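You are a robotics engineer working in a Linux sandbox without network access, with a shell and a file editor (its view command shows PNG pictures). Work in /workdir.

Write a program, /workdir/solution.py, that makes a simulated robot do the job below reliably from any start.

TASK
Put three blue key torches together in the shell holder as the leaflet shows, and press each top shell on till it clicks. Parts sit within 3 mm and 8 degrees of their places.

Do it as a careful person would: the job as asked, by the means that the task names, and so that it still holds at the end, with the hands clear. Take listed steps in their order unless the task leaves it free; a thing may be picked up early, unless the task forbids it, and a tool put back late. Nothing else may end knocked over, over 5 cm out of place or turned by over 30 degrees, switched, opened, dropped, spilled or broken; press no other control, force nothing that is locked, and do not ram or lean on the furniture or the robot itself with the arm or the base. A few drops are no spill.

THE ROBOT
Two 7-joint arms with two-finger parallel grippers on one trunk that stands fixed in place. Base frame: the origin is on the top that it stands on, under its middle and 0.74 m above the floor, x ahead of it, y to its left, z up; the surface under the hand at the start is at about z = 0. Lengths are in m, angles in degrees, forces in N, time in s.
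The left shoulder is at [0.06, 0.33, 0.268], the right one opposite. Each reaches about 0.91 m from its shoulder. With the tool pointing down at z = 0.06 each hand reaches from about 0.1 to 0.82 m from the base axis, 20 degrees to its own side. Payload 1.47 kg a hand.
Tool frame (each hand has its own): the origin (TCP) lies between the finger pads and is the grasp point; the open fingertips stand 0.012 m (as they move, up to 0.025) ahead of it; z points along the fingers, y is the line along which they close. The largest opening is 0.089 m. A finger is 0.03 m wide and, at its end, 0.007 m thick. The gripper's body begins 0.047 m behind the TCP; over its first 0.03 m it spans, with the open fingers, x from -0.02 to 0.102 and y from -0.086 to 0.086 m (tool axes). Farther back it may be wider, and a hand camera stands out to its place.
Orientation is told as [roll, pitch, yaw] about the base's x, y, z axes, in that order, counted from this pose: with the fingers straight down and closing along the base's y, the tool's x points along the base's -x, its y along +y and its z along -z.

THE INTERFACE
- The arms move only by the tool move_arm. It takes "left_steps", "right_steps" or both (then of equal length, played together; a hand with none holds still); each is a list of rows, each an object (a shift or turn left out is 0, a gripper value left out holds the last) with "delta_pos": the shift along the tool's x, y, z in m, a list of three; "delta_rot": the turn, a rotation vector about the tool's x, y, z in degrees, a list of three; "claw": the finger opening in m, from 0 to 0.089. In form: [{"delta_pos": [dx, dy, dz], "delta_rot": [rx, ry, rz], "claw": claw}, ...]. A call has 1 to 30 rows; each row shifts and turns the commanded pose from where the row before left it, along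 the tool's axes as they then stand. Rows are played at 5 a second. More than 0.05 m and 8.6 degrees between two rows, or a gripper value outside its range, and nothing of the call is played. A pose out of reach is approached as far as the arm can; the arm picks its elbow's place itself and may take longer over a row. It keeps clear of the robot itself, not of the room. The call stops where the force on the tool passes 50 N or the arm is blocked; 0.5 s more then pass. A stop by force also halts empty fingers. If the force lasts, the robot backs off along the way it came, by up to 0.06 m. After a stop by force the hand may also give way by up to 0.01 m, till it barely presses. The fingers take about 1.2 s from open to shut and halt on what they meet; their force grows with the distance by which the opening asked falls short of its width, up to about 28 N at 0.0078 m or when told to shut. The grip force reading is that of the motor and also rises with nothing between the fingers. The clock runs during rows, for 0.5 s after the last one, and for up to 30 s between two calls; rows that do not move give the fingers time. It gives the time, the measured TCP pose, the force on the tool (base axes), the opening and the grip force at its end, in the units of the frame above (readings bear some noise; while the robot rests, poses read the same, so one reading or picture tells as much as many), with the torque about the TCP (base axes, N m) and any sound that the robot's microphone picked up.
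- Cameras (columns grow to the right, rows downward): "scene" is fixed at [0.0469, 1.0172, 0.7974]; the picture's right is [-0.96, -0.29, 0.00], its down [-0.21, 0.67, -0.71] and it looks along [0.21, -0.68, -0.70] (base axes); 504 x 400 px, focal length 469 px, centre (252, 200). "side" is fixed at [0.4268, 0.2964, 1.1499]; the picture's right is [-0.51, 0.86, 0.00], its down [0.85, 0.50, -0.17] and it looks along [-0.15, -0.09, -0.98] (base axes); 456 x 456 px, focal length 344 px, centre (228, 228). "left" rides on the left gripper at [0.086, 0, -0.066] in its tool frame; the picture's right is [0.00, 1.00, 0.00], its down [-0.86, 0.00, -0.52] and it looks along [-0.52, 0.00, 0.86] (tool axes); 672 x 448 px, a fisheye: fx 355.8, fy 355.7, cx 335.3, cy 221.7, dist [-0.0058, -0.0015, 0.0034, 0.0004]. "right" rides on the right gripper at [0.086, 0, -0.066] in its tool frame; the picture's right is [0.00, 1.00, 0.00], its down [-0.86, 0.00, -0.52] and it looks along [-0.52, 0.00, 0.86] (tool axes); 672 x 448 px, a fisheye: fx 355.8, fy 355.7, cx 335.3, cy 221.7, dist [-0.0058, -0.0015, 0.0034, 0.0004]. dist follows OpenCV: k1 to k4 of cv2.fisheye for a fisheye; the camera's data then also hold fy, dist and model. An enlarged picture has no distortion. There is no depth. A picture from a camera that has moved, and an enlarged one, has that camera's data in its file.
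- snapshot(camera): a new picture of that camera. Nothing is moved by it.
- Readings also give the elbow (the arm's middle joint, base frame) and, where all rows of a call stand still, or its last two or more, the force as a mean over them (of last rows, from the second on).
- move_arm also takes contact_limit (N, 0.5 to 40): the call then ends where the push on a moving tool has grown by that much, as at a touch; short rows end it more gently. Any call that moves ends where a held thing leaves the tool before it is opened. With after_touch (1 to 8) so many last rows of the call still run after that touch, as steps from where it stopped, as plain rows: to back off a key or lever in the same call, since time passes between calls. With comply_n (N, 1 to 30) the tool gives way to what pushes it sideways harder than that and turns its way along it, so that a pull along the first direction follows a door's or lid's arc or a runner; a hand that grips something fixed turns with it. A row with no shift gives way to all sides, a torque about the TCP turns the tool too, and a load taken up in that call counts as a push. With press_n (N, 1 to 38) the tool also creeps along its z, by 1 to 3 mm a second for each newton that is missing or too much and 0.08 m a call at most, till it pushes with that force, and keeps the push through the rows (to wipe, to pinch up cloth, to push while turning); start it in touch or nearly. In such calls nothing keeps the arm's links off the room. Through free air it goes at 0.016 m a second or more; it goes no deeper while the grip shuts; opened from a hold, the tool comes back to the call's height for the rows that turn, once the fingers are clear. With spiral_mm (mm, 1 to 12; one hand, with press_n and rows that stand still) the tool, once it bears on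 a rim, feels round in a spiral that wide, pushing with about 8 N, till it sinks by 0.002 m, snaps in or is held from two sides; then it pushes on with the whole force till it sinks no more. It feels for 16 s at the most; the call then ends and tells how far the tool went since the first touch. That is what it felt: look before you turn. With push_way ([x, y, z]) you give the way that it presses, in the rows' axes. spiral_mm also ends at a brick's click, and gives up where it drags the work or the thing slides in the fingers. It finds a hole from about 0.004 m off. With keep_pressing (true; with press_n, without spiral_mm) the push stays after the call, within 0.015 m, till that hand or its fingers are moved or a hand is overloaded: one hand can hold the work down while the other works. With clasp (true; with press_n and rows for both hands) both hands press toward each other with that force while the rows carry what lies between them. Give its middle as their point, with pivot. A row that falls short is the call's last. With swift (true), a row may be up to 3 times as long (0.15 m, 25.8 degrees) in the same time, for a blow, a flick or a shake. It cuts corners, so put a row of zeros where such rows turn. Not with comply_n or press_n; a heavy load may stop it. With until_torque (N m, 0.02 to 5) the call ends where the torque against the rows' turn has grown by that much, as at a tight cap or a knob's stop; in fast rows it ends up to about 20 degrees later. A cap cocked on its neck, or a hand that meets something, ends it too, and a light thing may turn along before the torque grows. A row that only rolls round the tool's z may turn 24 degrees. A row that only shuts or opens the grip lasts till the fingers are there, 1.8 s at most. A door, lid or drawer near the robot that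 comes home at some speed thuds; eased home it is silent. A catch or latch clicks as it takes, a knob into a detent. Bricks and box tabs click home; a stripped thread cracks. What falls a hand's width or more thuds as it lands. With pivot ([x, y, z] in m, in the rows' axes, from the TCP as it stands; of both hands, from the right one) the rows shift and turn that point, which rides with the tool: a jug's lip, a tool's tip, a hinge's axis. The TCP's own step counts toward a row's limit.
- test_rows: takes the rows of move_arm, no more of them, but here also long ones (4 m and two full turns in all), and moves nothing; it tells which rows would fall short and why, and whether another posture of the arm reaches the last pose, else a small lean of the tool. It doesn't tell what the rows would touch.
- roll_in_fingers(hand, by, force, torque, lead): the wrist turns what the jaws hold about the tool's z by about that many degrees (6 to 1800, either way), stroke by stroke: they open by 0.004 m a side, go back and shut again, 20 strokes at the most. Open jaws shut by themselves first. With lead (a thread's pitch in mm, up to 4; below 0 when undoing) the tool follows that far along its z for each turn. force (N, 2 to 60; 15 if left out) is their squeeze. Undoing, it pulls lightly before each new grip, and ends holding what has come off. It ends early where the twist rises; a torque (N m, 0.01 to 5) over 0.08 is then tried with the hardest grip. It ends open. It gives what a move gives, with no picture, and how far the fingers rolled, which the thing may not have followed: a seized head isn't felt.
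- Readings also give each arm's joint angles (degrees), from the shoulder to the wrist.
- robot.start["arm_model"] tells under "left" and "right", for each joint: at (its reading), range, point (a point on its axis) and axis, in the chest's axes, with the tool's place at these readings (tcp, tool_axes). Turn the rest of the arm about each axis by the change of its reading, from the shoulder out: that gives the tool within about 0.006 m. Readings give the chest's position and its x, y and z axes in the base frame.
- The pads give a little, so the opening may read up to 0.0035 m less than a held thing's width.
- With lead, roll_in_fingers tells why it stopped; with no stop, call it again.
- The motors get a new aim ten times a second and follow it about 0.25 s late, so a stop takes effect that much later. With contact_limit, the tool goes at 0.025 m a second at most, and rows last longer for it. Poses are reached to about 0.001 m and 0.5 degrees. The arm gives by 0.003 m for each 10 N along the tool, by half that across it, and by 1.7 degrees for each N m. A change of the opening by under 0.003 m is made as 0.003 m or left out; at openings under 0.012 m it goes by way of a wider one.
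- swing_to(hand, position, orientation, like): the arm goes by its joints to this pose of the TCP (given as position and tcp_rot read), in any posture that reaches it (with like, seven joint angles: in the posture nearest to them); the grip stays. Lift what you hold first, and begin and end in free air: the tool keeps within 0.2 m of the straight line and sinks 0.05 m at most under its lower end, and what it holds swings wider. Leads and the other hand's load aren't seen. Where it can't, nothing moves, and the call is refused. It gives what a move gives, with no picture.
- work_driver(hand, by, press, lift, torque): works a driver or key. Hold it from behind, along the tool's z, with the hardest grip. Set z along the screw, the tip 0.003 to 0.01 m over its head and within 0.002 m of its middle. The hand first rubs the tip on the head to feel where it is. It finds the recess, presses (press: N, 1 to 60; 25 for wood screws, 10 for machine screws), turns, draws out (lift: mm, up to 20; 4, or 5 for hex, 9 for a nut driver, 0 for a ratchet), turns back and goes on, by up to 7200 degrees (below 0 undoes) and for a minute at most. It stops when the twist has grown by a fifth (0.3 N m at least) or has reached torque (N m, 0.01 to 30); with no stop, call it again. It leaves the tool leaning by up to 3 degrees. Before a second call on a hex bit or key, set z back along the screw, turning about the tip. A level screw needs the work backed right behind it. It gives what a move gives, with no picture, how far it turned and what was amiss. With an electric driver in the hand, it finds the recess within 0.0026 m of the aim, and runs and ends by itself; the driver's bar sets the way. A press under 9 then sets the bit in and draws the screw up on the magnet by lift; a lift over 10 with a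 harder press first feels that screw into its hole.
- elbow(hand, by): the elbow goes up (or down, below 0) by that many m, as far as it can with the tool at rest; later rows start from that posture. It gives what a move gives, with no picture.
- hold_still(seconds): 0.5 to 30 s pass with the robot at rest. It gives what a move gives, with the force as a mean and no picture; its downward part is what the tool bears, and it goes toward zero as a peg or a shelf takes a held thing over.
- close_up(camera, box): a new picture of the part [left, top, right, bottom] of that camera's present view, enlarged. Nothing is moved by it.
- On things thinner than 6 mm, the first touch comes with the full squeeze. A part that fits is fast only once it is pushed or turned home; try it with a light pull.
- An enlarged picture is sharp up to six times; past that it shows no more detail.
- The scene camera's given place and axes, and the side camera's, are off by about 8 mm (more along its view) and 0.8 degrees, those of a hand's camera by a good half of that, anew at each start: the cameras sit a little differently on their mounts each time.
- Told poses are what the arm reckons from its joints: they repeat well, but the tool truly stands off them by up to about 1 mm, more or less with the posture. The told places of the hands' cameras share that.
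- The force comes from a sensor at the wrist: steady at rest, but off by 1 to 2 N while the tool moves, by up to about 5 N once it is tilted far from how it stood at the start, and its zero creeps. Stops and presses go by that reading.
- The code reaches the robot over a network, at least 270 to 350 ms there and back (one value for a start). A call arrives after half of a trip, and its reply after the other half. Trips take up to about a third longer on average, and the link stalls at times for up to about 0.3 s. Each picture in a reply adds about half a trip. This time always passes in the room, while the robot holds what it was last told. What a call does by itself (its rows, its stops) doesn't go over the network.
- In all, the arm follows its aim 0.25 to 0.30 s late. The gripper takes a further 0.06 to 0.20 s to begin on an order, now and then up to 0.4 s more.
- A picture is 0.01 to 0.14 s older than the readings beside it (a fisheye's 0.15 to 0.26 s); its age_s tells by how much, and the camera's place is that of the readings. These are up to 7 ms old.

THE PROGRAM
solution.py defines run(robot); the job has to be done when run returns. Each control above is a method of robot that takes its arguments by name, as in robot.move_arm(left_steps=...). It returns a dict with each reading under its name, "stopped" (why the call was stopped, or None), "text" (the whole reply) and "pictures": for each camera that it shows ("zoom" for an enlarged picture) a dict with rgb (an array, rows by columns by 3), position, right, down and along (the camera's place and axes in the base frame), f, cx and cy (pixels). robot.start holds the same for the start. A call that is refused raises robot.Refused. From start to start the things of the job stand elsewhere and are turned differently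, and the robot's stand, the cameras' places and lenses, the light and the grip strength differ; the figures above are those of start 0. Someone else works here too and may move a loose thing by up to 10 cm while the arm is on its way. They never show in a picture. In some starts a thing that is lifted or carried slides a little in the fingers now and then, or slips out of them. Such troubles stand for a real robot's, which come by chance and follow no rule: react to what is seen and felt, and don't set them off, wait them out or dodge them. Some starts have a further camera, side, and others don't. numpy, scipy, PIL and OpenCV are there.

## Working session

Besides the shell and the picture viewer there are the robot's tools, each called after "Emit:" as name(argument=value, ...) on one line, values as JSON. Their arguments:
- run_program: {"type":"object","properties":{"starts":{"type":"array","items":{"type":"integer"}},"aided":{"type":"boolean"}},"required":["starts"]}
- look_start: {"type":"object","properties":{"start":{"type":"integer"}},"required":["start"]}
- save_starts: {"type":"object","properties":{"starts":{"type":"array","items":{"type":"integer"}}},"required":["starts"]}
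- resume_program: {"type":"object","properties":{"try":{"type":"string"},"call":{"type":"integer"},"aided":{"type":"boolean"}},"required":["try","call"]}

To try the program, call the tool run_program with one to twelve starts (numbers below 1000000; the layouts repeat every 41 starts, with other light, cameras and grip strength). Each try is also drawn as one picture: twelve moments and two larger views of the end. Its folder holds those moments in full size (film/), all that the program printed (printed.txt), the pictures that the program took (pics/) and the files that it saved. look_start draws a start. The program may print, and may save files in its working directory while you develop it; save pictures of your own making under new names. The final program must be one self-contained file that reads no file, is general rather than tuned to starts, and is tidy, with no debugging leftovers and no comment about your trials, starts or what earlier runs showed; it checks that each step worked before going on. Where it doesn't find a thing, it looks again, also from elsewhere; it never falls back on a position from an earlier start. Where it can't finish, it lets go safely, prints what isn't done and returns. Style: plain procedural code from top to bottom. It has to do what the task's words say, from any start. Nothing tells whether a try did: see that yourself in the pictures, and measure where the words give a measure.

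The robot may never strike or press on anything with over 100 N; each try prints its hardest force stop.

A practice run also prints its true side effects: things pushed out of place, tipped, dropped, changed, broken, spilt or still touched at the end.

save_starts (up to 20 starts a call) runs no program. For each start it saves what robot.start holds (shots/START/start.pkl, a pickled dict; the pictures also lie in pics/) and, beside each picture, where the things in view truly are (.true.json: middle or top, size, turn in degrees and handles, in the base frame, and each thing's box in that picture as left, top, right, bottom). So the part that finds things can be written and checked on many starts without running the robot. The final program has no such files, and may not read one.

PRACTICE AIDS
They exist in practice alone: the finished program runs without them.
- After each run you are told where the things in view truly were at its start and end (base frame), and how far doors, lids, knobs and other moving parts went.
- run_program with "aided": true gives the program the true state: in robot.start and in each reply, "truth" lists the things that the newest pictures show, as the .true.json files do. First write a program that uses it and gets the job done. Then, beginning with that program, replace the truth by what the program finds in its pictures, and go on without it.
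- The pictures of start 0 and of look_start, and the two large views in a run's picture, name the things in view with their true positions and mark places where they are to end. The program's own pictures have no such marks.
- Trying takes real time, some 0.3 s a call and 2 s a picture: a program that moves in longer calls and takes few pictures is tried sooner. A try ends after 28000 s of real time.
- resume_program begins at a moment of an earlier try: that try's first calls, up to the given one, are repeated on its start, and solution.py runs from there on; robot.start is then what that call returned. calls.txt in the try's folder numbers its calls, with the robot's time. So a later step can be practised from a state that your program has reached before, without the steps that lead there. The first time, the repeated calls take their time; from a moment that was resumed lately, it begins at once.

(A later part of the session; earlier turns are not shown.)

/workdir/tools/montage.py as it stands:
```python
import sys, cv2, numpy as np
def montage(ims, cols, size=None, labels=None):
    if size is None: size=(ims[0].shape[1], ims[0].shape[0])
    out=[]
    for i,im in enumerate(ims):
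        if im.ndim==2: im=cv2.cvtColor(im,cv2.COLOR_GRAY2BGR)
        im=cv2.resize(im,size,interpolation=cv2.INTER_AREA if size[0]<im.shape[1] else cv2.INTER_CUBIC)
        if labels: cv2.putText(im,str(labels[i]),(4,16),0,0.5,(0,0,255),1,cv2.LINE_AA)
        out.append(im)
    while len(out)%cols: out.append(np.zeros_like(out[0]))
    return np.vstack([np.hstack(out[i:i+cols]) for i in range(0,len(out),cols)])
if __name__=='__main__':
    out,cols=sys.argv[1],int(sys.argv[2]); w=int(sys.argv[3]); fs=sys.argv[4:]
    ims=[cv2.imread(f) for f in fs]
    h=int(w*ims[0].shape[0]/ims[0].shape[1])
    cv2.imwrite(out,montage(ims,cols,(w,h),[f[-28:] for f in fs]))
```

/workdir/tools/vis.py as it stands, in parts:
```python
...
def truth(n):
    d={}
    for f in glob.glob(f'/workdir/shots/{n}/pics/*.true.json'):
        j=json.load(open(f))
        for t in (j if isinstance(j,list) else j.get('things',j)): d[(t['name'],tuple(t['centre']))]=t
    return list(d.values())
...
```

```bash
cd /workdir; f() { sed -n "$2p" runs/086_start$1/log.txt | grep -v "confirm\|opened\|lower" | sed 's/  */ /g; s/\[ /[/g' | cut -c1-${3:-140}; echo; }; grep -n "found button\|^\[.*holder\|^holder" runs/086_start132/log.txt | cut -c1-160; f 132 292,312; grep -n "button" runs/086_start135/log.txt | grep -v check | cut -c1-170 | head -30; python - <<'E'
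exec(open('/workdir/tools/vis.py').read())
for n in (9,12):
    print(n,[(np.round(np.array(t['centre'])*1000).tolist(),t.get('yaw')) for t in truth(n) if 'button' in t['name']])
E
```

```text
1:[0] [1] [2] holder 0.87
24:holder [333.84 220.94   7.95   0.04   0.06   0.2 ] leaflet [478. 223.   0.   0.   0.   0.] wall 691.0
30:  found button [436.02 471.45  -0.74   0.62   0.02  17.9 ] 17.9 0.71
43:  found button [ 95.68 466.45   0.02   0.84  -0.25  -9.78] -9.78 0.57
45:  found button [ 563.11  461.04   -1.28    0.33   -0.16 -130.33] -130.33 0.64
 check reflector [-0.8 0.2 -1.43 -4.04 -0.22 0.58] 0.77 
=== saved at call 414 cpu 132.62
 asked left [617.03 35.29 25.47 54.22 -0.35 58.19] 11.9 25.37 10.34 every row is in reach
button to 2 left price 10.34 relay
[89] look button left [562.66 461.62 -1.47 0.14 0.06 -130.81] moved [-0.15 -0.72 -0.19 -0.22 -0.06 -0.48] [0.79, 0.79, 0.79, 0.3]
 >> stopped in row 2 (left hand): the held thing left the tool; the commanded pose is now the measured one []
 gripped 0.34 4.4 [-0.54 -0.1 -0.04] [-0.39 -0.18 -0.1 ]
 GRIP FAILED
=== saved at call 425 cpu 134.8
 asked left [585.05 37.25 25.34 61.89 -0.11 57.92] 13.1 26.55 12.83 every row is in reach
button to 2 left price 12.83 relay
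[90] look button left [566.71 464.42 -1.29 1.22 -0.8 -134.91] moved [-4.77 1.23 0.17 0.98 0.49 -4.11] [0.07, 0.08, 0.07, 0.07]
[91] [92] [93] [94] [95] identify pink [359.75 224.35] [('butt', (0.31)), ('butt', (0.3)), ('butt', (0.21)), ('butt', (0.47)), ('butt', (0.4
[96] identify pink [361.08 141.77] [('butt', (0.31)), ('butt', (0.3)), ('butt', (0.28)), ('butt', (0.49)), ('butt', (0.34)), ('butt', (0.29)
[97] [98] [99] [100] [101] [102] [103] [104] [105] [106] identify pink [358.79 214. ] [('butt', (0.32)), ('butt', (0.31)), ('butt', (0.28)),
[107] [108] [109] [110] [111] [112] [113] [114] === saved at call 479 cpu 144.26
[115] [116] [117] [118] [119] hunt button [323.84 220.91 18. ] 45 [] False
hunt button [323.84 220.91 18. ] 45 [] False

29:  found button [454.51  58.91   0.35   0.54   0.59  73.75] 73.76 0.66
32:  found button [ 203.45  390.67    0.65   -0.06   -2.03 -163.62] -163.63 0.55
52:  found button [ 27.96 246.78  -0.34   0.21   0.24  92.58] 92.58 0.7
229:button to 0 left price 1.32 relay
230:[77]   look button left [ 203.47  390.66    0.19    0.03   -0.3  -164.13] moved [-0.02  0.   -0.46 -1.18  0.23 -0.49] [0.87, 0.86, 0.86, 0.45]
236:  laid button [ 269.87  280.65    0.2     0.31    0.22 -135.35]
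239:button to 0 right price 1.0 
240:[78]   look button right [ 269.86  279.93    0.65   -0.9    -0.   -135.01] moved [-0.31 -0.45  0.65 -0.27 -0.65 -0.01] [0.79, 0.79, 0.79, 0.44]
249:  left button 0.59 spare 1.78 nudge (0, 0)
259:button to 1 right price 4.61 relay
260:[82]   look button right [453.01  59.17   1.01   0.04  -0.16  74.39] moved [-0.17  1.52  0.64 -0.79 -0.28  0.64] [0.73, 0.73, 0.73, 0.48]
266:  laid button [350.17 279.55   1.14  -0.29   0.05  -9.81]
269:button to 1 right price 0.0 
270:[83]   look button right [350.62 279.36   0.54  -0.11  -0.58 -20.53] moved [  0.62   0.05   0.54  -0.11  -0.58 -20.53] [0.76, 0.28, 0.76, 0.43]
272:button to 1 right price 0.0 
273:[84]   look button right [351.19 278.99   0.99  -0.49  -1.44 -20.29] moved [ 0.67 -0.15  0.44 -0.22 -0.91  0.23] [0.81, 0.81, 0.81, 0.48]
282:  left button 1.45 spare 2.53 nudge (0, 0)
300:NO WAY button
303:  found button [ 27.94 246.4   -0.39   0.17   0.34  92.71] 92.71 0.68
316:NO WAY button
319:  found button [ 27.65 247.27  -0.38   0.18   0.4   92.66] 92.66 0.68
330:NO WAY button
333:  found button [ 27.13 246.62  -0.32   0.23   0.4   92.76] 92.76 0.68
344:NO WAY button
346:  found button [ 27.95 246.82  -0.42   0.18   0.38  92.7 ] 92.7 0.67
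9 [([439.0, 470.0, 4.0], 18.0), ([97.0, 469.0, 4.0], -10.0)]
12 [([453.0, 59.0, 4.0], 74.0), ([203.0, 391.0, 4.0], -164.0)]
```

```bash
cd /workdir; ls; ls src dev tools; wc -l src/*; cat src/00_head.py src/45_room.py
```

```text
__pycache__
dev
pics
runs
shots
solution.py
src
src_bak_2015
start0
tools
v
dev:
btn.py
cand.py
cover.py
drop.py
fingers.py
first.py
log.py
one.py
posture.py
probe.py
probe2.py
reach.py
regrip.py
steps.py
stock.py
survey.py
topviews.py

src:
00_head.py
10_mesh.py
15_models.py
20_fit.py
30_motion.py
40_look.py
45_room.py
50_find.py
60_grip.py
70_handle.py
80_main.py

tools:
base.py
brief.sh
build.sh
cal0.py
cal0r.py
cal1.py
drops.py
drops.sh
ed.py
fit_finger.py
fit_holder.py
fit_refl.py
fit_shell.py
fit_small.py
fit_top.py
fit_top2.py
geo.py
he0_left.npy
he0_right.npy
heldset.py
montage.py
odd.sh
outline.pkl
outline.py
plan.py
see.py
shell_T.pkl
shell_p.npy
show.sh
stats.py
t1.py
t2.py
t3.py
top_p.pkl
top_p2.pkl
vis.py
ways.py
why.py
zm.py
   62 src/00_head.py
   84 src/10_mesh.py
  140 src/15_models.py
  215 src/20_fit.py
  109 src/30_motion.py
   75 src/40_look.py
  203 src/45_room.py
  371 src/50_find.py
  211 src/60_grip.py
  367 src/70_handle.py
  121 src/80_main.py
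 1958 total
"""Assemble three key torches in the shell holder.

Lengths are in mm and angles in degrees, except at the robot's interface.
A pose is a 4 x 4 matrix. A torch's frame has x along the lamp's axis towards
the mouth, y towards the finger hole, and z = 0 under its bottom shell.
"""
from functools import lru_cache
from itertools import islice, product

import cv2
import numpy as np
from scipy import ndimage
from scipy.optimize import least_squares
from scipy.spatial import KDTree
from scipy.spatial.transform import Rotation

# ------------------------------------------------------------------ poses


def shift(x=0.0, y=0.0, z=0.0):
    pose = np.eye(4)
    pose[:3, 3] = x, y, z
    return pose


def turn(x=0.0, y=0.0, z=0.0):
    """The pose that turns by this rotation vector."""
    pose = np.eye(4)
    pose[:3, :3] = cv2.Rodrigues(np.radians([x, y, z], dtype=float))[0]
    return pose


def pose_from(six):
    return shift(*six[:3]) @ turn(*six[3:6])


def six_of(pose):
    return np.r_[pose[:3, 3], Rotation.from_matrix(pose[:3, :3]).as_rotvec(degrees=True)]


def inverse(pose):
    return np.linalg.inv(pose)


def apply(pose, points):
    return np.asarray(points, float) @ pose[:3, :3].T + pose[:3, 3]


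def yaw_of(pose):
    return np.degrees(np.arctan2(pose[1, 0], pose[0, 0]))


def norm(vectors):
    return np.linalg.norm(vectors, axis=-1)


def gap_between(a, b):
    """Distance and angle between two poses."""
    six = six_of(inverse(a) @ b)
    return norm(six[:3]), norm(six[3:])




# ------------------------------------------------------------------ where a hand can go

HIGH = 330.0
CARRY = 48.0
# How far the table is free to either side of the holder; other work is stored beyond.
WORK_AREA = 590.0
# The places of the arms' feet and of the camera's post, and their radii at some heights.
POSTS = [((60, 330), (15, 45, 330, 400), (58, 69, 71, 0)), ((60, -330), (15, 45, 330, 400), (58, 69, 71, 0)),
         ((0, 0), (25, 35, 105, 115), (48, 30, 30, 10))]
# The least and the greatest radius of the wrist, and the least height, on one way round after another.
DETOURS = [(250, 400, 0), (250, 330, 0), (250, 260, 0), (340, 340, 0), (250, 330, 200), (340, 340, 200),
           (250, 330, HIGH), (400, 400, HIGH)]


@lru_cache
def hand_points(gap):
    """Points that outline the fingers, the gripper's body and the camera, in the tool's frame."""
    tip, half, knuckle = tip_ahead(gap), gap / 2, 53 + 0.4 * gap
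    finger = np.vstack([grid((-15.5, 15.5), (half, half + 7), (tip - 38, tip)),
                        grid((-9, 9), (half + 14, half + 14), (tip - 38, tip - 9)),
                        grid((-18, 18), (half + 28, half + 28), (tip - 42, tip - 42)),
                        grid((-18, 18), (knuckle, knuckle), (tip - 85, tip - 55))])
    wrist = [wire(circle(48, 12), z)[0] for z in (-80, -150, -220, -290)]
    return np.vstack([finger, finger * [1, -1, 1], grid((75, 110), (-22, 22), (-58, -58)),
                      grid((112, 112), (-22, 22), (-100, -100)), grid((-56, -56), (-20, 20), (-78, -78))] + wrist)


def room_left(world, points):
    """How far these points keep from the robot's feet, post and bracket, the wall, the leaflet and the stores at the side."""
    x, y, z = np.moveaxis(points, -1, 0)
    gaps = [norm(points[..., :2] - place) - np.interp(z, heights, radii) for place, heights, radii in POSTS]
    gaps.append(np.max([np.abs(x) - 73, np.abs(y) - 26, np.abs(z - 99) - 8], 0))
    if world['leaflet'] is not None:
        gaps += [world['wall'] - x, np.maximum(WORK_AREA + 30 - np.abs(y - world['holder'][1, 3]), z - 170)]
        x, y, z = np.moveaxis(apply(inverse(world['leaflet']), points), -1, 0)
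        gaps.append(np.max([0.5 * z - 0.866 * x, np.abs(y) - 212, z - 265, x - 190], 0))
    return np.min(gaps, 0).min(-1)


def from_post(pose):
    """The level step to this pose from the nearest foot or post."""
    return min((pose[:2, 3] - place for place, _, _ in POSTS), key=norm)


def in_reach(arm, pose, margin=0.0):
    """Whether the arm's links and its last joint allow this pose."""
    wrist = apply(pose, WRIST) - arm['shoulder']
    along = wrist @ pose[:3, 2]
    across = norm(wrist - along * pose[:3, 2])
    radius, bearing, _, twist, *_ = polar(arm, pose)
    aside = np.degrees(np.arcsin(abs(cross2(wrist, pose[:3, 2])) / radius))
    return (135 + margin < np.hypot(along, across - 76) < 634 - margin
            and radius > (184 + margin if wrist[2] < 130 else 120)
            and norm(wrist[:2] + 2 * arm['shoulder'][:2] * [0, 1]) > 200 + margin
            and abs(twist - 180) < 170 - margin - max(aside - 10, 0)
            and norm(wrist[:2] + arm['shoulder'][:2]) > 70
            and (-92 if radius > 280 else -125) < bearing * arm['side'] < 135)


def side_limited(arm, bearing, inward, outward):
    return arm['side'] * np.clip(arm['side'] * bearing, inward, outward)


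def route(world, arm, goal, height, gap):
    """Poses by which the hand gets to the goal, all of it above this height, round the leaflet or over it."""
    points = np.vstack([hand_points(gap), arm['load']])
    height += max(pose[2, 3] - apply(pose, points)[:, 2].min() for pose in (arm['pose'], goal))
    ends = [at_height(pose, max(pose[2, 3], height)) for pose in (arm['pose'], goal)]
    a, b = (polar(arm, pose) for pose in ends)
    least = min(8, *(room_left(world, apply(pose, points)) - 2 for pose in ends))
    ways = [[]]
    for near, far, level in DETOURS:
        ways.append([unpolar(arm, np.clip(p[0], near, far), side_limited(arm, p[1], -75, 135), max(p[2], level), *p[3:])
                     for p in (a, b)])
    ways.append([at_height(pose, HIGH) for pose in ends])
    for way in ways:
        goals = [ends[0]] + way + [ends[1]]
        if all(room_left(world, apply(pose, points)) > least for pose in path(arm, goals[1:], 20, ends[0])):
            break
    return [pose for pose, last in zip(goals + [goal], [arm['pose']] + goals) if sum(gap_between(pose, last)) > 0.01]


def withdraw(world, arm):
    """Draw the hand in, and then bring it upright, high over the table. Returns whether it is up there."""
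    away = from_post(arm['pose'])
    if norm(away) < 135:
        move(arm, [shift(*25 * away / norm(away), 2) @ arm['pose']], 10)
    for _ in range(3):
        radius, bearing, height, twist, *lean = polar(arm, arm['pose'])
        for goal in (unpolar(arm, min(radius, 420), bearing, height, twist, *lean),
                     unpolar(arm, 330, side_limited(arm, bearing, -55, 110), HIGH, twist)):
            move(arm, route(world, arm, goal, CARRY, arm['gap']))
        if arm['pose'][2, 3] > HIGH - 30:
            return True
        # A wrist at the end of its range is freed by rolling back.
        roll = float(np.copysign(8, arm['side'] * arm['joints'][6]))
        trace('  ROLL BACK', arm['joints'], polar(arm, arm['pose']))
        room = room_left(world, apply(arm['pose'] @ turn(z=4 * roll), hand_points(arm['gap'])))
        if abs(arm['joints'][6]) > 165 and room > 3:
            play(arm, [{'delta_rot': [0, 0, roll]}] * 4)
            arm['aim'] = arm['pose']
    return False


def unwind(world, arm, goal):
    """The elbow drifts aside as the arm moves. Bring it upright, with the hand high and turned as for the goal."""
    _, bearing, _, wanted, *_ = polar(arm, goal)
    side, bearing = arm['side'], side_limited(arm, bearing, -55, 110)
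    for twist in (wanted, 180, 60, 300) * withdraw(world, arm):
        pose = unpolar(arm, 330, bearing, HIGH, twist)
        try:
            note(arm, arm['robot'].swing_to(hand=arm['hand'], position=(pose[:3, 3] / 1000).tolist(),
                                            orientation=[0.0, 0.0, float(yaw_of(pose @ DOWN))],
                                            like=np.r_[-side * bearing, -29, 0, 127, 0, 82, side * (twist - 180)].tolist()))
        except arm['robot'].Refused as refusal:
            trace('  SWING REFUSED', refusal)
            continue
        arm['aim'] = arm['pose']
        return


def make_way(world, arm):
    for other in world['arms']:
        if other is not arm and not other['parked']:
            park(world, other)


def travel(world, arm, goal, claw=None, step=40.0):
    """Take the hand to the goal, after the other one has made way. Returns whether it got there."""
    make_way(world, arm)
    arm['parked'] = False
    gap = max(arm['gap'], claw or 0)
    if (abs(arm['joints'][2]) > 75 or abs(arm['joints'][4]) > 100) and not len(arm['load']):
        trace('  unwind first', arm['hand'], arm['joints'], polar(arm, arm['pose']))
        unwind(world, arm, goal)
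    stopped = move(arm, route(world, arm, goal, CARRY, gap) or [goal], step, claw)
    aside = abs(arm['joints'][2]) > (55 if in_reach(arm, at_height(goal, goal[2, 3] - 50), 15) else 25)
    if stopped == FELL_SHORT or (aside and not len(arm['load'])):
        trace('  unwind', arm['hand'], stopped, arm['joints'], polar(arm, goal))
        unwind(world, arm, goal)
        stopped = move(arm, route(world, arm, goal, CARRY, gap) or [goal], step, claw)
    if stopped:
        trace('  FELL SHORT', arm['hand'], polar(arm, goal), arm['joints'], gap_between(arm['pose'], goal), stopped)
    return not stopped


def park(world, arm):
    """Take the hand out of the other one's way."""
    goal = unpolar(arm, 330, 80 * arm['side'], HIGH, 180)
    withdraw(world, arm)
    if move(arm, route(world, arm, goal, CARRY, arm['gap'])):
        trace('  PARK FELL SHORT', arm['joints'])
        unwind(world, arm, goal)
        move(arm, route(world, arm, goal, CARRY, arm['gap']))
    arm['parked'] = True


def drawn_back(pose, height):
    """A tool pose this much higher. A tool that leans far rises a little and then goes back along its fingers.

    Beside a foot, whose margin bulges upward, it backs away more flatly at first.
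    """
    if height < 5 or pose[2, 2] < -0.93:
        return raised(pose, height)
    flatter = min(height - 5, 9) * (norm(from_post(pose)) < 135)
    return at_height(pose @ shift(z=(height - 5 + flatter) / min(pose[2, 2], -0.5)), pose[2, 3] + height)


def clear_above(arm, pose, gap):
    """This pose, drawn back till the hand and its load are over all that lies on the table."""
    return drawn_back(pose, CARRY + 1 - apply(pose, np.vstack([hand_points(gap), arm['load']]))[:, 2].min())


def aimed(arm, target, distance, yaw, pitch):
    """The tool's pose from which the camera looks straight at the target."""
    pose = hand_pose(0, 0, 0, yaw, pitch)
    return shift(*target - apply(pose @ arm['eye'], [0, 0, distance])) @ pose


def lookout(world, arm, target, distance, twist, pitch):
    """A pose, as near to this one as the arm and the room allow, from which the camera sees the target."""
    bearing = polar(arm, shift(*target) @ DOWN)[1]
    for pull in (0, 40, -40, 80, -80, 120, -120, 160, -160, 200, -200, 240, 280, 320, 360):
        for farther in (0, 60, 120):
            aim = target - apply(turn(z=bearing), [pull, 0, 0])
            pose = aimed(arm, aim, distance + farther + 0.6 * abs(pull), bearing + twist, pitch)
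            points = apply(pose, hand_points(WIDEST))
            if in_reach(arm, pose, 10) and room_left(world, points) > 15 and points[:, 2].min() > CARRY:
                return pose
    return arm['pose']


def clearance(points, tool, width, gap):
    """How far the points keep from a hand that comes in along its fingers and shuts them from the gap to the width."""
    x, y, z = apply(inverse(tool), points).T
    y, back = np.abs(y), tip_ahead(width) - z
    blocks = [(np.abs(x) - 15.5, y - gap / 2 - 7, width / 2 - y, -back),
              (np.abs(x) - 9, y - gap / 2 - 14, width / 2 - y, 9 - back),
              (np.abs(x) - 18, y - gap / 2 - 28, 42 - back), (np.abs(x) - 18, y - 0.4 * gap - 53, 55 - back),
              (np.abs(x - 28) - 84, y - 22, z + 58)]
    return min(np.max(sides, 0).min(initial=np.inf) for sides in blocks)
```

```bash
cd /workdir; cat src/60_grip.py src/70_handle.py
```

```text
# ------------------------------------------------------------------ choosing a grip

# Where the fingertips' middle is on a part, the tool's yaws, and the part's width there. With these
# grips the fingers keep clear of the torch as the part is put in; the first yaw gives the better view.
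SEAT_GRIPS = {
    'bottom shell': (-13, 3.3, 7, (0, 180), 44.4),
    'cell module': (-6, -1.85, 10.5, (0, 180), 13.9),
    'reflector': (9, 0, -1.3, (0, 180), 27.8),
    'button': (-14, 0.05, 2.0, (180, 0), 11.9),
    'swivel ring': (-8.2, 0, -4, (0, 180), 29.8),
    'top shell': (-13, 3.3, RIM + 0.3, (0, 180), 44.4),
}
# Grips that only serve to lay a part down anew: a point between the pads, the part's axis along which
# they close, its width there and a price.
OTHER_GRIPS = {
    'bottom shell': [((-13, 3.3, 11), 1, 44.4, 0), ((33, 0, 11), 1, 32.7, 3)],
    'cell module': [((-4, -1.85, 9), 1, 13.9, 0), ((-2, 2, 9), 0, 32, 0.5), ((-4, -1, 8.9), 2, 17.85, 0)],
    'reflector': [((9, 0, 0), 1, 27.8, 0), ((0, 0, 0), 0, 21.7, 1)],
    'button': [((0, 0.05, 3.8), 1, 11.9, 0), ((0, -1.1, 3.8), 0, 13.1, 1), ((0, 0, 3.8), 2, 7.55, 0)],
    'swivel ring': [((-8.2, 0, 0), 1, 29.8, 0), ((15, 0, 0), 1, 8.5, 1), ((0, 0, 0), 0, 46.1, 7)],
    'top shell': [((-13, 3.3, 21), 1, 44.4, 0), ((33, 0, 21), 1, 32.7, 3)],
}
# A grip that begins askew turns the part as the fingers close. So many degrees of that add 1 to the price:
# the reflector's thin rim tends to turn the wrong way, and the ring's loop is round.
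SKEW_BORNE = {('reflector', 27.8): 3, ('swivel ring', 29.8): 25}
# Upright with the middle of the pads or an end of them, or leaning with their lower corner: lean, offset, price.
STANCES = [(0, 0, 0), (0, 10, 0.7), (0, -10, 0.7)] + [(lean * sign, -11 * sign, lean / 20)
                                                      for lean in (12, 24, 36, 48, 58) for sign in (1, -1)]


def seat_grips(kind):
    """The ring lies aslant on the table, so it has a grip that leans as much."""
    x, y, z, yaws, width = SEAT_GRIPS[kind]
    return [dict(pose=shift(x, y, z) @ turn(y=lean) @ hand_pose(0, 0, tip_ahead(width), yaw), width=width, span=width,
                 play=2.2, price=0.8 * (kind == 'button' and yaw != yaws[0]) + lean / 20)
            for yaw in yaws for lean in (0, 6)[:1 + (kind == 'swivel ring')]]


def quarter_turns(kind, pose):
    """How far a part at this pose is tipped from its usual way of lying."""
    usual = KINDS[kind]['downs'][0]
    return np.degrees(np.arccos(np.clip(-pose[2, :3] @ usual / norm(usual), -1, 1))) / 90


def lowest(tool, gap):
    """The height of the fingertips, or that of the hand's body less a margin."""
    points = hand_points(gap)
    return (apply(tool, points)[:, 2] - 6 * (points[:, 2] < -20)).min()


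def bed_of(kind, pose):
    """How low the fingers may go beside a part: as low as the part, or as the plate if the part lies on a torch."""
    return min(apply(pose, KINDS[kind]['model']['points'])[:, 2].min(), PLATE + 2)


def release_for(kind, grip, width):
    """The tool's pose that puts down a part in this grip as low and as near to its usual lie as can be, and its lie.

    A shell can be stood on one end, to topple the right way. With the tool nearly level, the wrist would meet the table.
    """
    options = []
    for down in KINDS[kind]['downs']:
        rest = lying(kind, down)
        for tilt in (0, 10, -10, 20, -20) + (40, -40, 60, -60, 70, -70) * kind.endswith('shell'):
            tool = grounded(kind, turn(*tilt * (rest @ grip)[:3, 1]) @ rest) @ grip
            drop, level = max(0.3 - lowest(tool, width), 0), max(tool[2, 2] + 0.45, 0)
            options.append(dict(release=raised(tool, drop), rest=rest,
                                price=8 * quarter_turns(kind, rest) + abs(tilt) / 15 + drop / 3 + 40 * level))
    return min(options, key=lambda option: option['price'])


def span_of(kind, pose, tool, width):
    """How wide the fingers must be to come down on both sides of a part at this pose."""
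    part, fingers = apply(pose, KINDS[kind]['model']['cloud']), apply(tool, hand_points(width))
    along = np.cross(tool[:3, 1], [0, 0, 1])
    reach = fingers[fingers[:, 2] < max(part[:, 2].max(), fingers[:, 2].min()) + 3] @ along
    between = part[(part @ along > reach.min() - 2) & (part @ along < reach.max() + 2)]
    return np.max(2 * np.abs((between - tool[:3, 3]) @ tool[:3, 1]), initial=width)


def other_grips(kind, pose, askew=False):
    """Grips for a part that lies at this pose, each with the way to put it down again."""
    grips, floor = [], bed_of(kind, pose)
    skews = range(-60, 61, 10) if askew else [0]
    downs = [(pose @ twin)[:3, :3] @ down / norm(down) for twin in KINDS[kind]['twins'] for down in KINDS[kind]['downs']]
    down = min(downs, key=lambda direction: direction[2])
    for twin in KINDS[kind]['twins'][:1 if quarter_turns(kind, pose) < 0.2 else None]:
        for point, axis, width, price in OTHER_GRIPS[kind]:
            across, middle = (pose @ twin)[:3, axis], apply(pose @ twin, point)
            frame = turn(z=np.degrees(np.arctan2(-across[0], across[1])))
            frame = shift(*middle) @ frame @ turn(x=np.degrees(np.arcsin(np.clip(across[2], -1, 1))))
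            for half, (lean, offset, extra) in product((0, 180) * bool(abs(across[2]) < 0.72), STANCES):
                if kind == 'swivel ring' and lean and width > 10:
                    # Only the very corner of a leaning finger gets as low as the loop.
                    offset, extra = 1.3 * offset, 1.5 * extra
                depth = 2 + 4 * np.cos(np.radians(lean))
                tips = frame @ shift(z=-depth) @ turn(z=half) @ turn(y=lean) @ shift(offset)
                square = tips @ DOWN @ shift(z=-tip_ahead(width))
                sunk = max(floor + 0.3 - lowest(square, width), 0)
                way = release_for(kind, inverse(pose @ twin) @ raised(square, sunk), width)
                for skew in skews if sunk < 7 else []:
                    tool = shift(*middle) @ turn(*skew * down) @ shift(*-middle) @ raised(square, sunk)
                    span = span_of(kind, pose, tool, width)
                    awry = 4 * abs(across[2]) + (span - width) / 8 + abs(skew) / SKEW_BORNE.get((kind, width), 12)
                    grips.append(dict(way, pose=inverse(pose) @ tool, width=width, span=span, play=depth - 1 - sunk,
                                      price=way['price'] + price + extra + awry))
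    return sorted((grip for grip in grips if grip['span'] < WIDEST - 12), key=lambda grip: grip['price'])


def obstacles(world, but):
    """Points all over the holder, the tray and every part but this one."""
    clouds = [apply(thing['pose'], KINDS[thing['kind']]['model']['cloud']) for thing in world['things'] if thing is not but]
    return np.vstack(clouds + [apply(world['holder'], HOLDER_BODY)] + [apply(tray, TRAY) for tray in world['trays']])


def around(points, place):
    """Those of the points that a hand at this place could meet."""
    return points[norm(points[:, :2] - place[:2]) < 150]


def posture_price(world, arm, tool, gap):
    """How awkward this pose of the tool is for the arm; infinite where it can't take it."""
    above = drawn_back(tool, 50)
    if not (in_reach(arm, tool, 3) and in_reach(arm, above, 3)):
        return np.inf
    sight = np.linspace((above @ arm['eye'])[:3, 3], tool[:3, 3], 12)
    room = room_left(world, np.vstack([sight] + [apply(drawn_back(tool, z), hand_points(gap)) for z in (0, 17, 34, 50)]))
    failures = sum(max(gap_between(at_height(pose, tool[2, 3]), tool)) < 10 for pose in arm['failed'])
    radius, bearing, *_ = polar(arm, tool)
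    sideways = abs(apply(turn(z=-bearing), tool[:3, 2])[1])
    cramped = radius < 230 or not -80 < bearing * arm['side'] < 115 or sideways > 0.6 or not in_reach(arm, tool, 12)
    price = max(0, 20 - room) / 5 + 3 * (room < 4) + cramped + 0.5 * arm['parked'] + 4 * failures
    return np.inf if room < 1 or failures > 1 else price


def ways_to_take(world, thing, grips):
    """The arms, grips and openings with which the part can be taken as it lies, the cheapest first."""
    near = around(obstacles(world, thing), thing['pose'][:3, 3])
    ways = []
    for grip in grips:
        if sum(way['price'] < grip['price'] for way in ways) >= 60:
            break
        tool = thing['pose'] @ grip['pose']
        sunk = max(bed_of(thing['kind'], thing['pose']) + 0.3 - lowest(tool, grip['width']), 0)
        arms = [arm for arm in world['arms'] if in_reach(arm, tool) and sunk <= max(grip['play'], 0.1)]
        options = [(np.inf, 0, 0)]
        for lift, slack in product((0, 2, 4), (12, 6, 3)):
            extra = lift + 12 / slack - 1
            if arms and lift <= max(grip['play'], 0) and extra < min(options)[0]:
                pose, gap = raised(tool, sunk + lift), grip['span'] + slack
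                room = clearance(near, pose, grip['width'], gap)
                tight = max(4 - room, 0) / 2 + max(14 - room_left(world, apply(pose, hand_points(gap))), 0) * gap / 40
                options += [(extra + tight + 4 * (room < 1), lift, slack)] * bool(room > -1)
        price, lift, slack = min(options)
        pose, gap = raised(tool, sunk + lift), grip['span'] + slack
        ways += [dict(grip, arm=arm, gap=gap, pose=inverse(thing['pose']) @ pose,
                      price=grip['price'] + price + posture_price(world, arm, pose, gap)) for arm in arms if price < np.inf]
    return sorted((way for way in ways if way['price'] < np.inf), key=lambda way: way['price'])


def allowed(world, thing, way):
    """Whether the arm can come in to this grip. Where that is in doubt, the robot is asked."""
    arm, tool = way['arm'], thing['pose'] @ way['pose']
    if posture_price(world, arm, tool, way['gap']) < 0.6:
        return True
    make_way(world, arm)
    above = clear_above(arm, tool, way['gap'])
    poses = path(arm, route(world, arm, above, CARRY, way['gap']) or [above])
    poses = poses[::-(len(poses) // 21 + 1)][::-1] + [drawn_back(tool, height) for height in (30, 24, 19, 14, 9, 5, 0)]
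    rows = rows_through(arm['aim'], poses)
    rows[0]['claw'] = way['gap'] / 1000
    text = arm['robot'].test_rows(**{arm['hand'] + '_steps': rows})['text']
    trace('   asked', arm['hand'], polar(arm, tool), way['width'], way['gap'], way['price'], text[:160])
    return 'fall short' not in text or ('another posture' in text and 'body' not in text)


def direct_way(world, thing, seat):
    """The best way to take the part so that the same grip serves at its seat, or None.

    A top shell that lies on a torch has to go first, so that the torch can be looked into.
    """
    kind = thing['kind']
    grips = [] if quarter_turns(kind, thing['pose']) > 0.2 or kind == 'top shell' and thing.get('perched') else seat_grips(kind)
    ways = [dict(way, price=way['price'] + posture_price(world, way['arm'], seat @ way['pose'], way['gap']))
            for way in ways_to_take(world, thing, grips)]
    return min((way for way in ways if way['price'] < 6), key=lambda way: way['price'], default=None)


def stop_for(world, thing, way, seats):
    """A free place to lay the part that is held in this way, from where it can go on towards the seats; or None."""
    kind, tipped = thing['kind'], quarter_turns(thing['kind'], way['rest'])
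    spots = np.stack(np.meshgrid(np.arange(130, 500, 20.0), np.arange(-400, 400, 20.0) + world['holder'][1, 3], [0]), -1).reshape(-1, 1, 3)
    others = dict(world, things=[other for other in world['things'] if other is not thing])
    cloud = obstacles(world, thing)
    room = np.minimum(KDTree(cloud[:, :2]).query(spots[:, 0, :2])[0], room_left(world, spots) - 70)
    spots = spots[room > size_of(KINDS[kind]['model']) + 20, 0]
    spots = spots[np.argsort(sum(norm(spots - pose[:3, 3]) for pose in [thing['pose']] + seats))]
    righting = [grip for grip in other_grips(kind, way['rest']) if quarter_turns(kind, grip['rest']) < tipped - 0.3
                ][:6] if tipped > 0.2 else []
    for spot, yaw in product(spots[::3], (0, 45, -45, 90, -90, 135, -135, 180)):
        place = shift(*spot) @ turn(z=yaw_of(world['holder']) + yaw)
        tool, laid = place @ way['release'], dict(kind=kind, pose=place @ way['rest'])
        if (posture_price(world, way['arm'], tool, way['gap']) < 1
                and clearance(around(cloud, spot), tool, way['width'], way['gap']) > 3):
            onward = [next(iter(ways_to_take(others, laid, righting)), None) if righting else direct_way(others, laid, seat)
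                      for seat in seats]
            if all(step and step['price'] < (righting[0]['price'] if righting else 0) + 1.6 for step in onward):
                return place
    return None


# ------------------------------------------------------------------ taking a part


def lower(arm, goal, heights, step=1.5):
    """Go down to the goal by way of these heights over it, till something is met. Returns the height left.

    The force reading wavers as the tool moves, so a touch where none is due counts only the second time.
    """
    for height in heights:
        if all(arm['pose'][2, 3] > goal[2, 3] + height and move(arm, [drawn_back(goal, height)], step, contact_limit=3)
               for _ in range(1 + (height >= 0))):
            break
    trace('    lower', heights[-1], arm['pose'][:3, 3] - goal[:3, 3], six_of(inverse(goal) @ arm['pose'])[3:], arm['force'], arm['gap'])
    return arm['pose'][2, 3] - goal[2, 3]


def rise(arm):
    move(arm, [drawn_back(arm['aim'], 5), drawn_back(arm['aim'], 14), clear_above(arm, arm['aim'], arm['gap'])], 12)


def holds(way):
    return way['width'] - 4.5 < way['arm']['gap'] < way['span'] + 2.5


def let_go(way, slack=5):
    arm = way['arm']
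    set_fingers(arm, max(way['span'], arm['gap']) + slack)
    trace('  opened', arm['gap'], arm['force'])
    arm['load'] = arm['load'][:0]
    rise(arm)


def look_again(world, arm, thing):
    """Measure a loose part from close by. Returns how far it lies from where it was thought to be, or None."""
    model, leeway = KINDS[thing['kind']]['model'], PERCHED if thing.get('perched') else ON_MAT
    view = close_view(arm, points_of(thing), 12)
    clear = [screened(view, neighbours(world, thing))]
    results = [best_fit(model, clear, [thing['pose']], leeway)]
    results += [refine(model, clear, pose, leeway, (0.4, 0.2)) for reach, swing, count in ((4, 5, 1), (12, 180, 2))
                for pose, _ in locate(model, view, thing['pose'], reach, swing, leeway, count)]
    pose, found = max(results, key=lambda result: result[1] + 0.05 * (max(gap_between(thing['pose'], result[0])) < 6))
    trace('  look', thing['kind'], arm['hand'], six_of(pose), 'moved', six_of(inverse(thing['pose']) @ pose), [round(float(f), 2) for p, f in results])
    if found < 0.42:
        return None
    off = max(gap_between(thing['pose'], pose))
    thing['pose'] = pose
    return off


def take(world, thing, way):
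    """Look at the part again, grip it and lift it. Returns whether the hand holds it."""
< truncated lines 265-281 >
        left = left + lowest(tool, arm['gap']) - underside if left > -8 else 0
        move(arm, [raised(tool, left)])
    elif left < 6.5:
        left = lower(arm, tool, (0,), 2.5)
    arrived = left < 3.5 and norm((arm['pose'] - tool)[:2, 3]) < 2.5
    if arrived:
        set_fingers(arm, max(way['width'] - 8, 0))
    trace('  gripped', left, arm['gap'], arm['force'], arm['pose'][:3, 3] - tool[:3, 3])
    if not (arrived and holds(way)):
        trace('  GRIP FAILED')
        arm['failed'].append(tool)
        let_go(way, way['gap'] - max(way['span'], arm['gap']))
        return False
    way.update(taken=arm['pose'], held=inverse(arm['pose']) @ thing['pose'])
    arm['load'] = apply(way['held'], KINDS[thing['kind']]['model']['points'])
    thing['perched'] = False
    rise(arm)
    return still_held(world, thing, way)


def still_held(world, thing, way):
    """Whether the part is still between the fingers; if it isn't, it is looked for."""
    arm = way['arm']
    thing['pose'] = arm['pose'] @ way['held']
    if holds(way):
        return True
    trace('  LOST', thing['kind'], six_of(thing['pose']), arm['gap'], arm['text'][:200].split('\n')[0], arm['text'][-60:].split('\n')[-1])
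    let_go(way)
    find_again(world, arm, thing)
    return False


def measure_held(thing, way):
    """See how the part lies in the fingers now. Returns whether it was seen.

    Along the line of sight, a small part's place is hardly told by the picture.
    """
    arm, model = way['arm'], KINDS[thing['kind']]['model']
    thing['pose'] = arm['pose'] @ way['held']
    views = [close_view(arm, points_of(thing), 8)]
    tips = shift(apply(way['held'], middle_of(model))[0], 0, tip_ahead(way['width']) - 4)
    x, _, z = (tips - arm['eye'])[:3, 3]
    axes = arm['pose'] @ tips @ turn(y=np.degrees(np.arctan2(x, z)))
    for slides, tilts in (((0, 2, -2, 4, -4), (0,)), ((0, 2.5, -2.5, 5, -5, 8, -8), (0, 12, -12, 24, -24))):
        guesses = [axes @ shift(x) @ turn(y=tilt) @ inverse(axes) @ thing['pose'] for x in slides for tilt in tilts]
        pose, found = best_fit(model, views, guesses, (3, 1, size_of(model) ** 2 / 500, 2, 8, 2), axes)
        trace('  held', six_of(inverse(thing['pose']) @ pose), found, 'gap', arm['gap'])
        if found > 0.56:
            break
    if found > 0.4:
        thing['pose'], way['held'] = pose, inverse(arm['pose']) @ pose
    return found > 0.4


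def lay_down(world, thing, way, seat):
    """Put the held part on a free place of the table, or else back where it was taken."""
    arm = way['arm']
    for seats in ([seat], [seat], [], [], None):
        stop = None if seats is None else stop_for(world, thing, way, seats)
        if stop is None and seats is not None:
            continue
        tool = way['taken'] if stop is None else stop @ way['release']
        if travel(world, arm, clear_above(arm, tool, arm['gap']), step=25):
            if not move(arm, [drawn_back(tool, 30)], 12) and lower(arm, tool, (12, 5), 4) < 7:
                lower(arm, tool, (-6,), 2)
        if not still_held(world, thing, way):
            return
        if stop is None or gap_between(arm['pose'], tool)[0] < 22:
            trace('  laid', thing['kind'], six_of(thing['pose']))
            if stop is not None:
                thing['pose'] = stop @ way['rest']
            let_go(way)
            return
        trace('  STOP FAILED')
        arm['failed'] += [tool, tool]
        rise(arm)


# ------------------------------------------------------------------ putting a part in

IN_NEST = (2, 2, 1.5, 0.4, 0.4, 1.5)
# For each kind of part: how far over its seat it meets the first thing that could stop it, how low in
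# the torch the fingertips can go, how far it may drop into its seat, and how far it may sit off the pads' place.
SEATING = {
    'bottom shell': (9, 1, 3, 6), 'cell module': (6, RIM, 3, 4), 'reflector': (8, RIM, 4.5, 5),
    'button': (4, RIM, 3.3, 1.5), 'swivel ring': (4, 2, 0, 6), 'top shell': (4, RIM - 3, 0, 6)}
# Where to aim beside the seat, along and across the part, in one try after another.
NUDGES = [(0, 0), (0, 0.5), (0, -0.5), (0, 0), (-0.7, 0), (0.7, 0)]


def vantage(world, thing, way, seat, points):
    """A pose near the seat, with the tool turned as for it, from which the camera sees these points."""
    arm = way['arm']
    above = clear_above(arm, seat @ way['pose'], arm['gap'])
    choices = []
    for x in (0, -20, -40, -60):
        for y in (0, 35, -35, 70, -70):
            tool = above @ shift(x, y)
            if in_reach(arm, tool, 3) and room_left(world, apply(tool, np.vstack([hand_points(60), arm['load']]))) > 6:
                view = screened(dict(outlook(arm, tool), **arm['lens']), [dict(thing, pose=tool @ way['held'])])
                choices.append((share_in_sight(view, points) - np.hypot(x, y) / 400, tool))
    return max(choices, key=lambda choice: choice[0], default=(0, above))[1]


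def measure_nest(world, view, nest):
    """The pose of the torch in this nest: that of its bottom shell, or of the outline printed for it; or None."""
    parts = parts_in(world, nest)
    shell = parts.pop('bottom shell', None)
    model, pose = (KINDS['bottom shell']['model'], shell['pose']) if shell else (NEST, nest_pose(world, nest))
    guesses = [pose @ shift(x, y) for x, y in ((0, 0), (2, 0), (-2, 0), (0, 1.6), (0, -1.6))]
    seen, found = best_fit(model, [screened(view, parts.values())], guesses, IN_NEST)
    trace('  nest', nest, six_of(inverse(nest_pose(world, nest)) @ seen), found)
    if found < 0.4:
        return None
    if shell:
        shell['pose'] = seen
    return seen


def unrolled(kind, pose):
    """A pose in a part's frame, less its roll about the torch's axis if the part may turn freely about that."""
    return turn(x=-np.degrees(np.arctan(pose[2, 1] / pose[1, 1])) * (kind in ('reflector', 'swivel ring'))) @ pose


def height_to_spare(thing, way):
    """How far over its seat the part will be when the fingertips meet the torch; None if the grip has gone astray."""
    kind, grip = thing['kind'], unrolled(thing['kind'], inverse(way['held']))
    _, floor, drop, leeway = SEATING[kind]
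    askew = kind == 'swivel ring' and abs(way['held'][1, 2]) > 0.09
    spare = max(floor - apply(KINDS[kind]['seat'] @ grip, hand_points(way['width']))[:, 2].min(), 0)
    slide = (apply(grip, [0, 0, 25]) - apply(way['pose'], [0, 0, 25]))[0]
    trace('  grip off', spare, slide, gap_between(grip, way['pose'])[1])
    return None if askew or spare > drop or not -6 < slide < leeway or gap_between(grip, way['pose'])[1] > 16 else spare


def put_in(world, thing, way, nest):
    """Lower the held part into its seat and let go. If it won't go in, it is laid on the table."""
    arm, kind = way['arm'], thing['kind']
    torch = nest_pose(world, nest)
    outline = apply(torch, NEST['points'])
    for nudge in NUDGES:
        arrived = travel(world, arm, vantage(world, thing, way, torch @ KINDS[kind]['seat'], outline), step=25)
        if not still_held(world, thing, way):
            return
        if not arrived:
            arm['failed'].append(torch @ KINDS[kind]['seat'] @ way['pose'])
            break
        spare = height_to_spare(thing, way) if measure_held(thing, way) else None
        seen = measure_nest(world, screened(close_view(arm, outline, 8), [thing]), nest)
        if spare is None or seen is None:
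            break
        seat = seen @ KINDS[kind]['seat']
        tool, entry = seat @ shift(*nudge) @ unrolled(kind, inverse(way['held'])), SEATING[kind][0]
        move(arm, [at_height(tool, arm['pose'][2, 3]), raised(tool, entry + 14)], 15)
        if not still_held(world, thing, way):
            return
        left = lower(arm, tool, (entry + 8, entry + 4.5, entry + 1.5), 3)
        if left < entry + 3:
            left = lower(arm, tool, (-3,))
        trace('  left', kind, left, 'spare', spare, 'nudge', nudge)
        if kind == 'cell module' and spare + 1.6 < left < entry + 3:
            play(arm, [{}] * 5, press_n=6, spiral_mm=3)
            arm['aim'] = arm['pose']
            left = arm['pose'][2, 3] - tool[2, 3]
            trace('  SPIRAL', arm['pose'][:3, 3] - tool[:3, 3], arm['force'], [l for l in arm['text'].split('\n') if ':' not in l[:28]])
        if left < spare + (2.9 if kind == 'top shell' else 1.6) or not holds(way):
            if kind == 'top shell' and holds(way):
                thing['clicked'] = push(arm, 12)
            thing.update(pose=seat, nest=nest)
            let_go(way, 2.4 if kind == 'button' else 5)
            return
        trace('  STUCK')
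        rise(arm)
    trace('  GIVING UP THIS GRIP')
    way.update(release_for(kind, inverse(way['held']), way['width']))
    lay_down(world, thing, way, torch @ KINDS[kind]['seat'])
    if parts_in(world, nest):
        inspect(world, arm, nest)


def push(arm, force):
    """Press down from where the tool touches, up to this force. Returns whether that clicked.

    The arm yields by turning at its shoulder. It is aimed along that turn, or the fingers would drag the work.
    """
    x, y, z = arm['pose'][:3, 3] - arm['shoulder']
    start = arm['pose']
    move(arm, [shift(*force * np.array([x * z, y * z, -x * x - y * y]) / (x * x + y * y)) @ arm['pose']], 1.6, contact_limit=force)
    heard = ' '.join(line for line in arm['text'].splitlines() if line.startswith('heard'))
    trace('  pressed', force, six_of(inverse(start) @ arm['pose']), arm['force'], heard, arm['text'].split('\n')[0], [l for l in arm['text'].split('\n') if 'stopped' in l])
    return 'snap' in heard or 'click' in heard


def press_shut(world, arm, nest):
    """Press the top shell on with the shut fingertips. One that won't click is taken off again."""
    top = parts_in(world, nest)['top shell']
    yaw = 180 * round((yaw_of(arm['pose'] @ DOWN) - yaw_of(top['pose'])) / 180)
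    for x, force in ((-6, 32), (-6, 38), (-24, 38), (24, 38)):
        tool = top['pose'] @ hand_pose(x, 1.65, 2 * RIM + tip_ahead(0), yaw)
        travel(world, arm, clear_above(arm, raised(tool, 8), 0), 0)
        move(arm, [raised(tool, 9)])
        lower(arm, tool, (-4,))
        top['clicked'] = push(arm, force) or top.get('clicked')
        rise(arm)
        if top['clicked']:
            return
    trace('  NO CLICK')
    seat = top['pose']
    top.update(pose=raised(seat, 3), perched=True)
    del top['nest']
    for way in ways_to_take(world, top, other_grips('top shell', top['pose']))[:1]:
        if take(world, top, way):
            lay_down(world, top, way, seat)


def seat_of(world, thing):
    """Where a part of a torch should be."""
    shell = parts_in(world, thing['nest'])['bottom shell']
    return nest_pose(world, thing['nest']) if thing is shell else shell['pose'] @ KINDS[thing['kind']]['seat']


def square_up(world, thing):
    """Bring a part of a torch back in line by shutting the fingers where it should be."""
    kind = thing['kind']
    trace('  SQUARE UP', kind)
    thing['pose'] = seat_of(world, thing)
    for way in ways_to_take(world, thing, seat_grips(kind))[:1]:
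        arm, tool = way['arm'], thing['pose'] @ way['pose']
        gap = way['width'] + 16 if kind in ('bottom shell', 'swivel ring') else way['gap']
        if travel(world, arm, clear_above(arm, tool, gap), gap):
            if lower(arm, tool, (14, 0), 4) < 3:
                set_fingers(arm, way['width'] - (kind != 'swivel ring'))
            let_go(way, min(gap - way['width'], 10))


def true_up(world, nest):
    """Return whether the ring of this closed torch is in line; if it has swung aside, the fingers bring it back."""
    shell, top, ring = (parts_in(world, nest)[kind] for kind in ('bottom shell', 'top shell', 'swivel ring'))
    arm = min(world['arms'], key=lambda arm: norm(arm['shoulder'] - top['pose'][:3, 3]) + 200 * arm['parked'])
    for again, (twist, pitch) in enumerate(((180, 31), (240, 20), (120, 20), (180, 10))):
        if again:
            square_up(world, ring)
        travel(world, arm, lookout(world, arm, apply(top['pose'], [-30, 0, RIM]), 150, twist, pitch), WIDEST)
        view = close_view(arm, np.vstack([points_of(top), points_of(ring)]), 6)
        guesses = [top['pose'] @ shift(0, y) for y in (0, 1.6, -1.6)]
        pose, found = best_fit(KINDS['top shell']['model'], [view], guesses, IN_NEST)
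        if found > 0.42:
            top['pose'] = shell['pose'] = pose
        seat = seat_of(world, ring)
        guesses = [seat @ shift(17) @ turn(z=yaw) @ shift(-17) for yaw in (0, 4, -4, 8, -8)]
        trace('  top', six_of(inverse(nest_pose(world, nest)) @ pose), found)
        pose, found = best_fit(KINDS['swivel ring']['model'], [screened(view, [top])], guesses, (2, 2, 1, 4, 4, 6))
        trace('  ring', six_of(inverse(seat) @ pose), found)
        if found > 0.42 and abs(apply(inverse(seat) @ pose, [-8.2, 0, 0])[1]) < 1.9:
            return True
        trace('  RING ASKEW')
    return False


def sits(world, thing, view):
    """Measure a part of a torch, and return whether it is in its place."""
    part, outer = KINDS[thing['kind']], thing['kind'] == 'bottom shell'
    seat = seat_of(world, thing)
    guesses = [thing['pose']] + [raised(seat, z) for z in (3, 6)]
    pose, found = best_fit(part['model'], [screened(view, neighbours(world, thing))], guesses, (2, 2, 2, 4, 4, 4))
    distance, angle = gap_between(shift(), unrolled(thing['kind'], inverse(seat) @ pose))
    good = found > 0.42 and (distance < 6 and angle < 3.5 if outer else distance < 2.6 and angle < 6)
    trace('  check', thing['kind'], six_of(inverse(seat) @ pose), found, '' if good else 'BAD')
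    if found > 0.42 and not (good and outer):
        thing['pose'] = pose
    return good


def inspect(world, arm, nest):
    """Return whether the parts of this open torch sit in their places; those that don't count as loose again."""
    parts = parts_in(world, nest)
    shell, doubted = parts['bottom shell'], list(parts.values())
    twist = polar(arm, arm['pose'])[3]
    for again in (0, 1, 2):
        target = np.mean([points_of(thing).mean(0) for thing in doubted], 0)
        travel(world, arm, lookout(world, arm, target, 165, twist + again * (60 if twist < 180 else -60), 10 * again), WIDEST)
        view = close_view(arm, np.vstack([points_of(thing) for thing in parts.values()]), 6)
        measure_nest(world, view, nest)
        if all(thing is not shell for thing in doubted) or sits(world, shell, view):
            doubted = [thing for thing in doubted if thing is not shell
                       and not sits(world, thing, close_view(arm, points_of(thing), 10) if again else view)]
            for thing in doubted * (again == 1):
                square_up(world, thing)
        elif again < 2:
            square_up(world, shell)
        if not doubted:
            return True
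    for thing in doubted:
        trace('  MISPLACED', thing['kind'])
        thing['perched'] = True
        del thing['nest']
    return False
```

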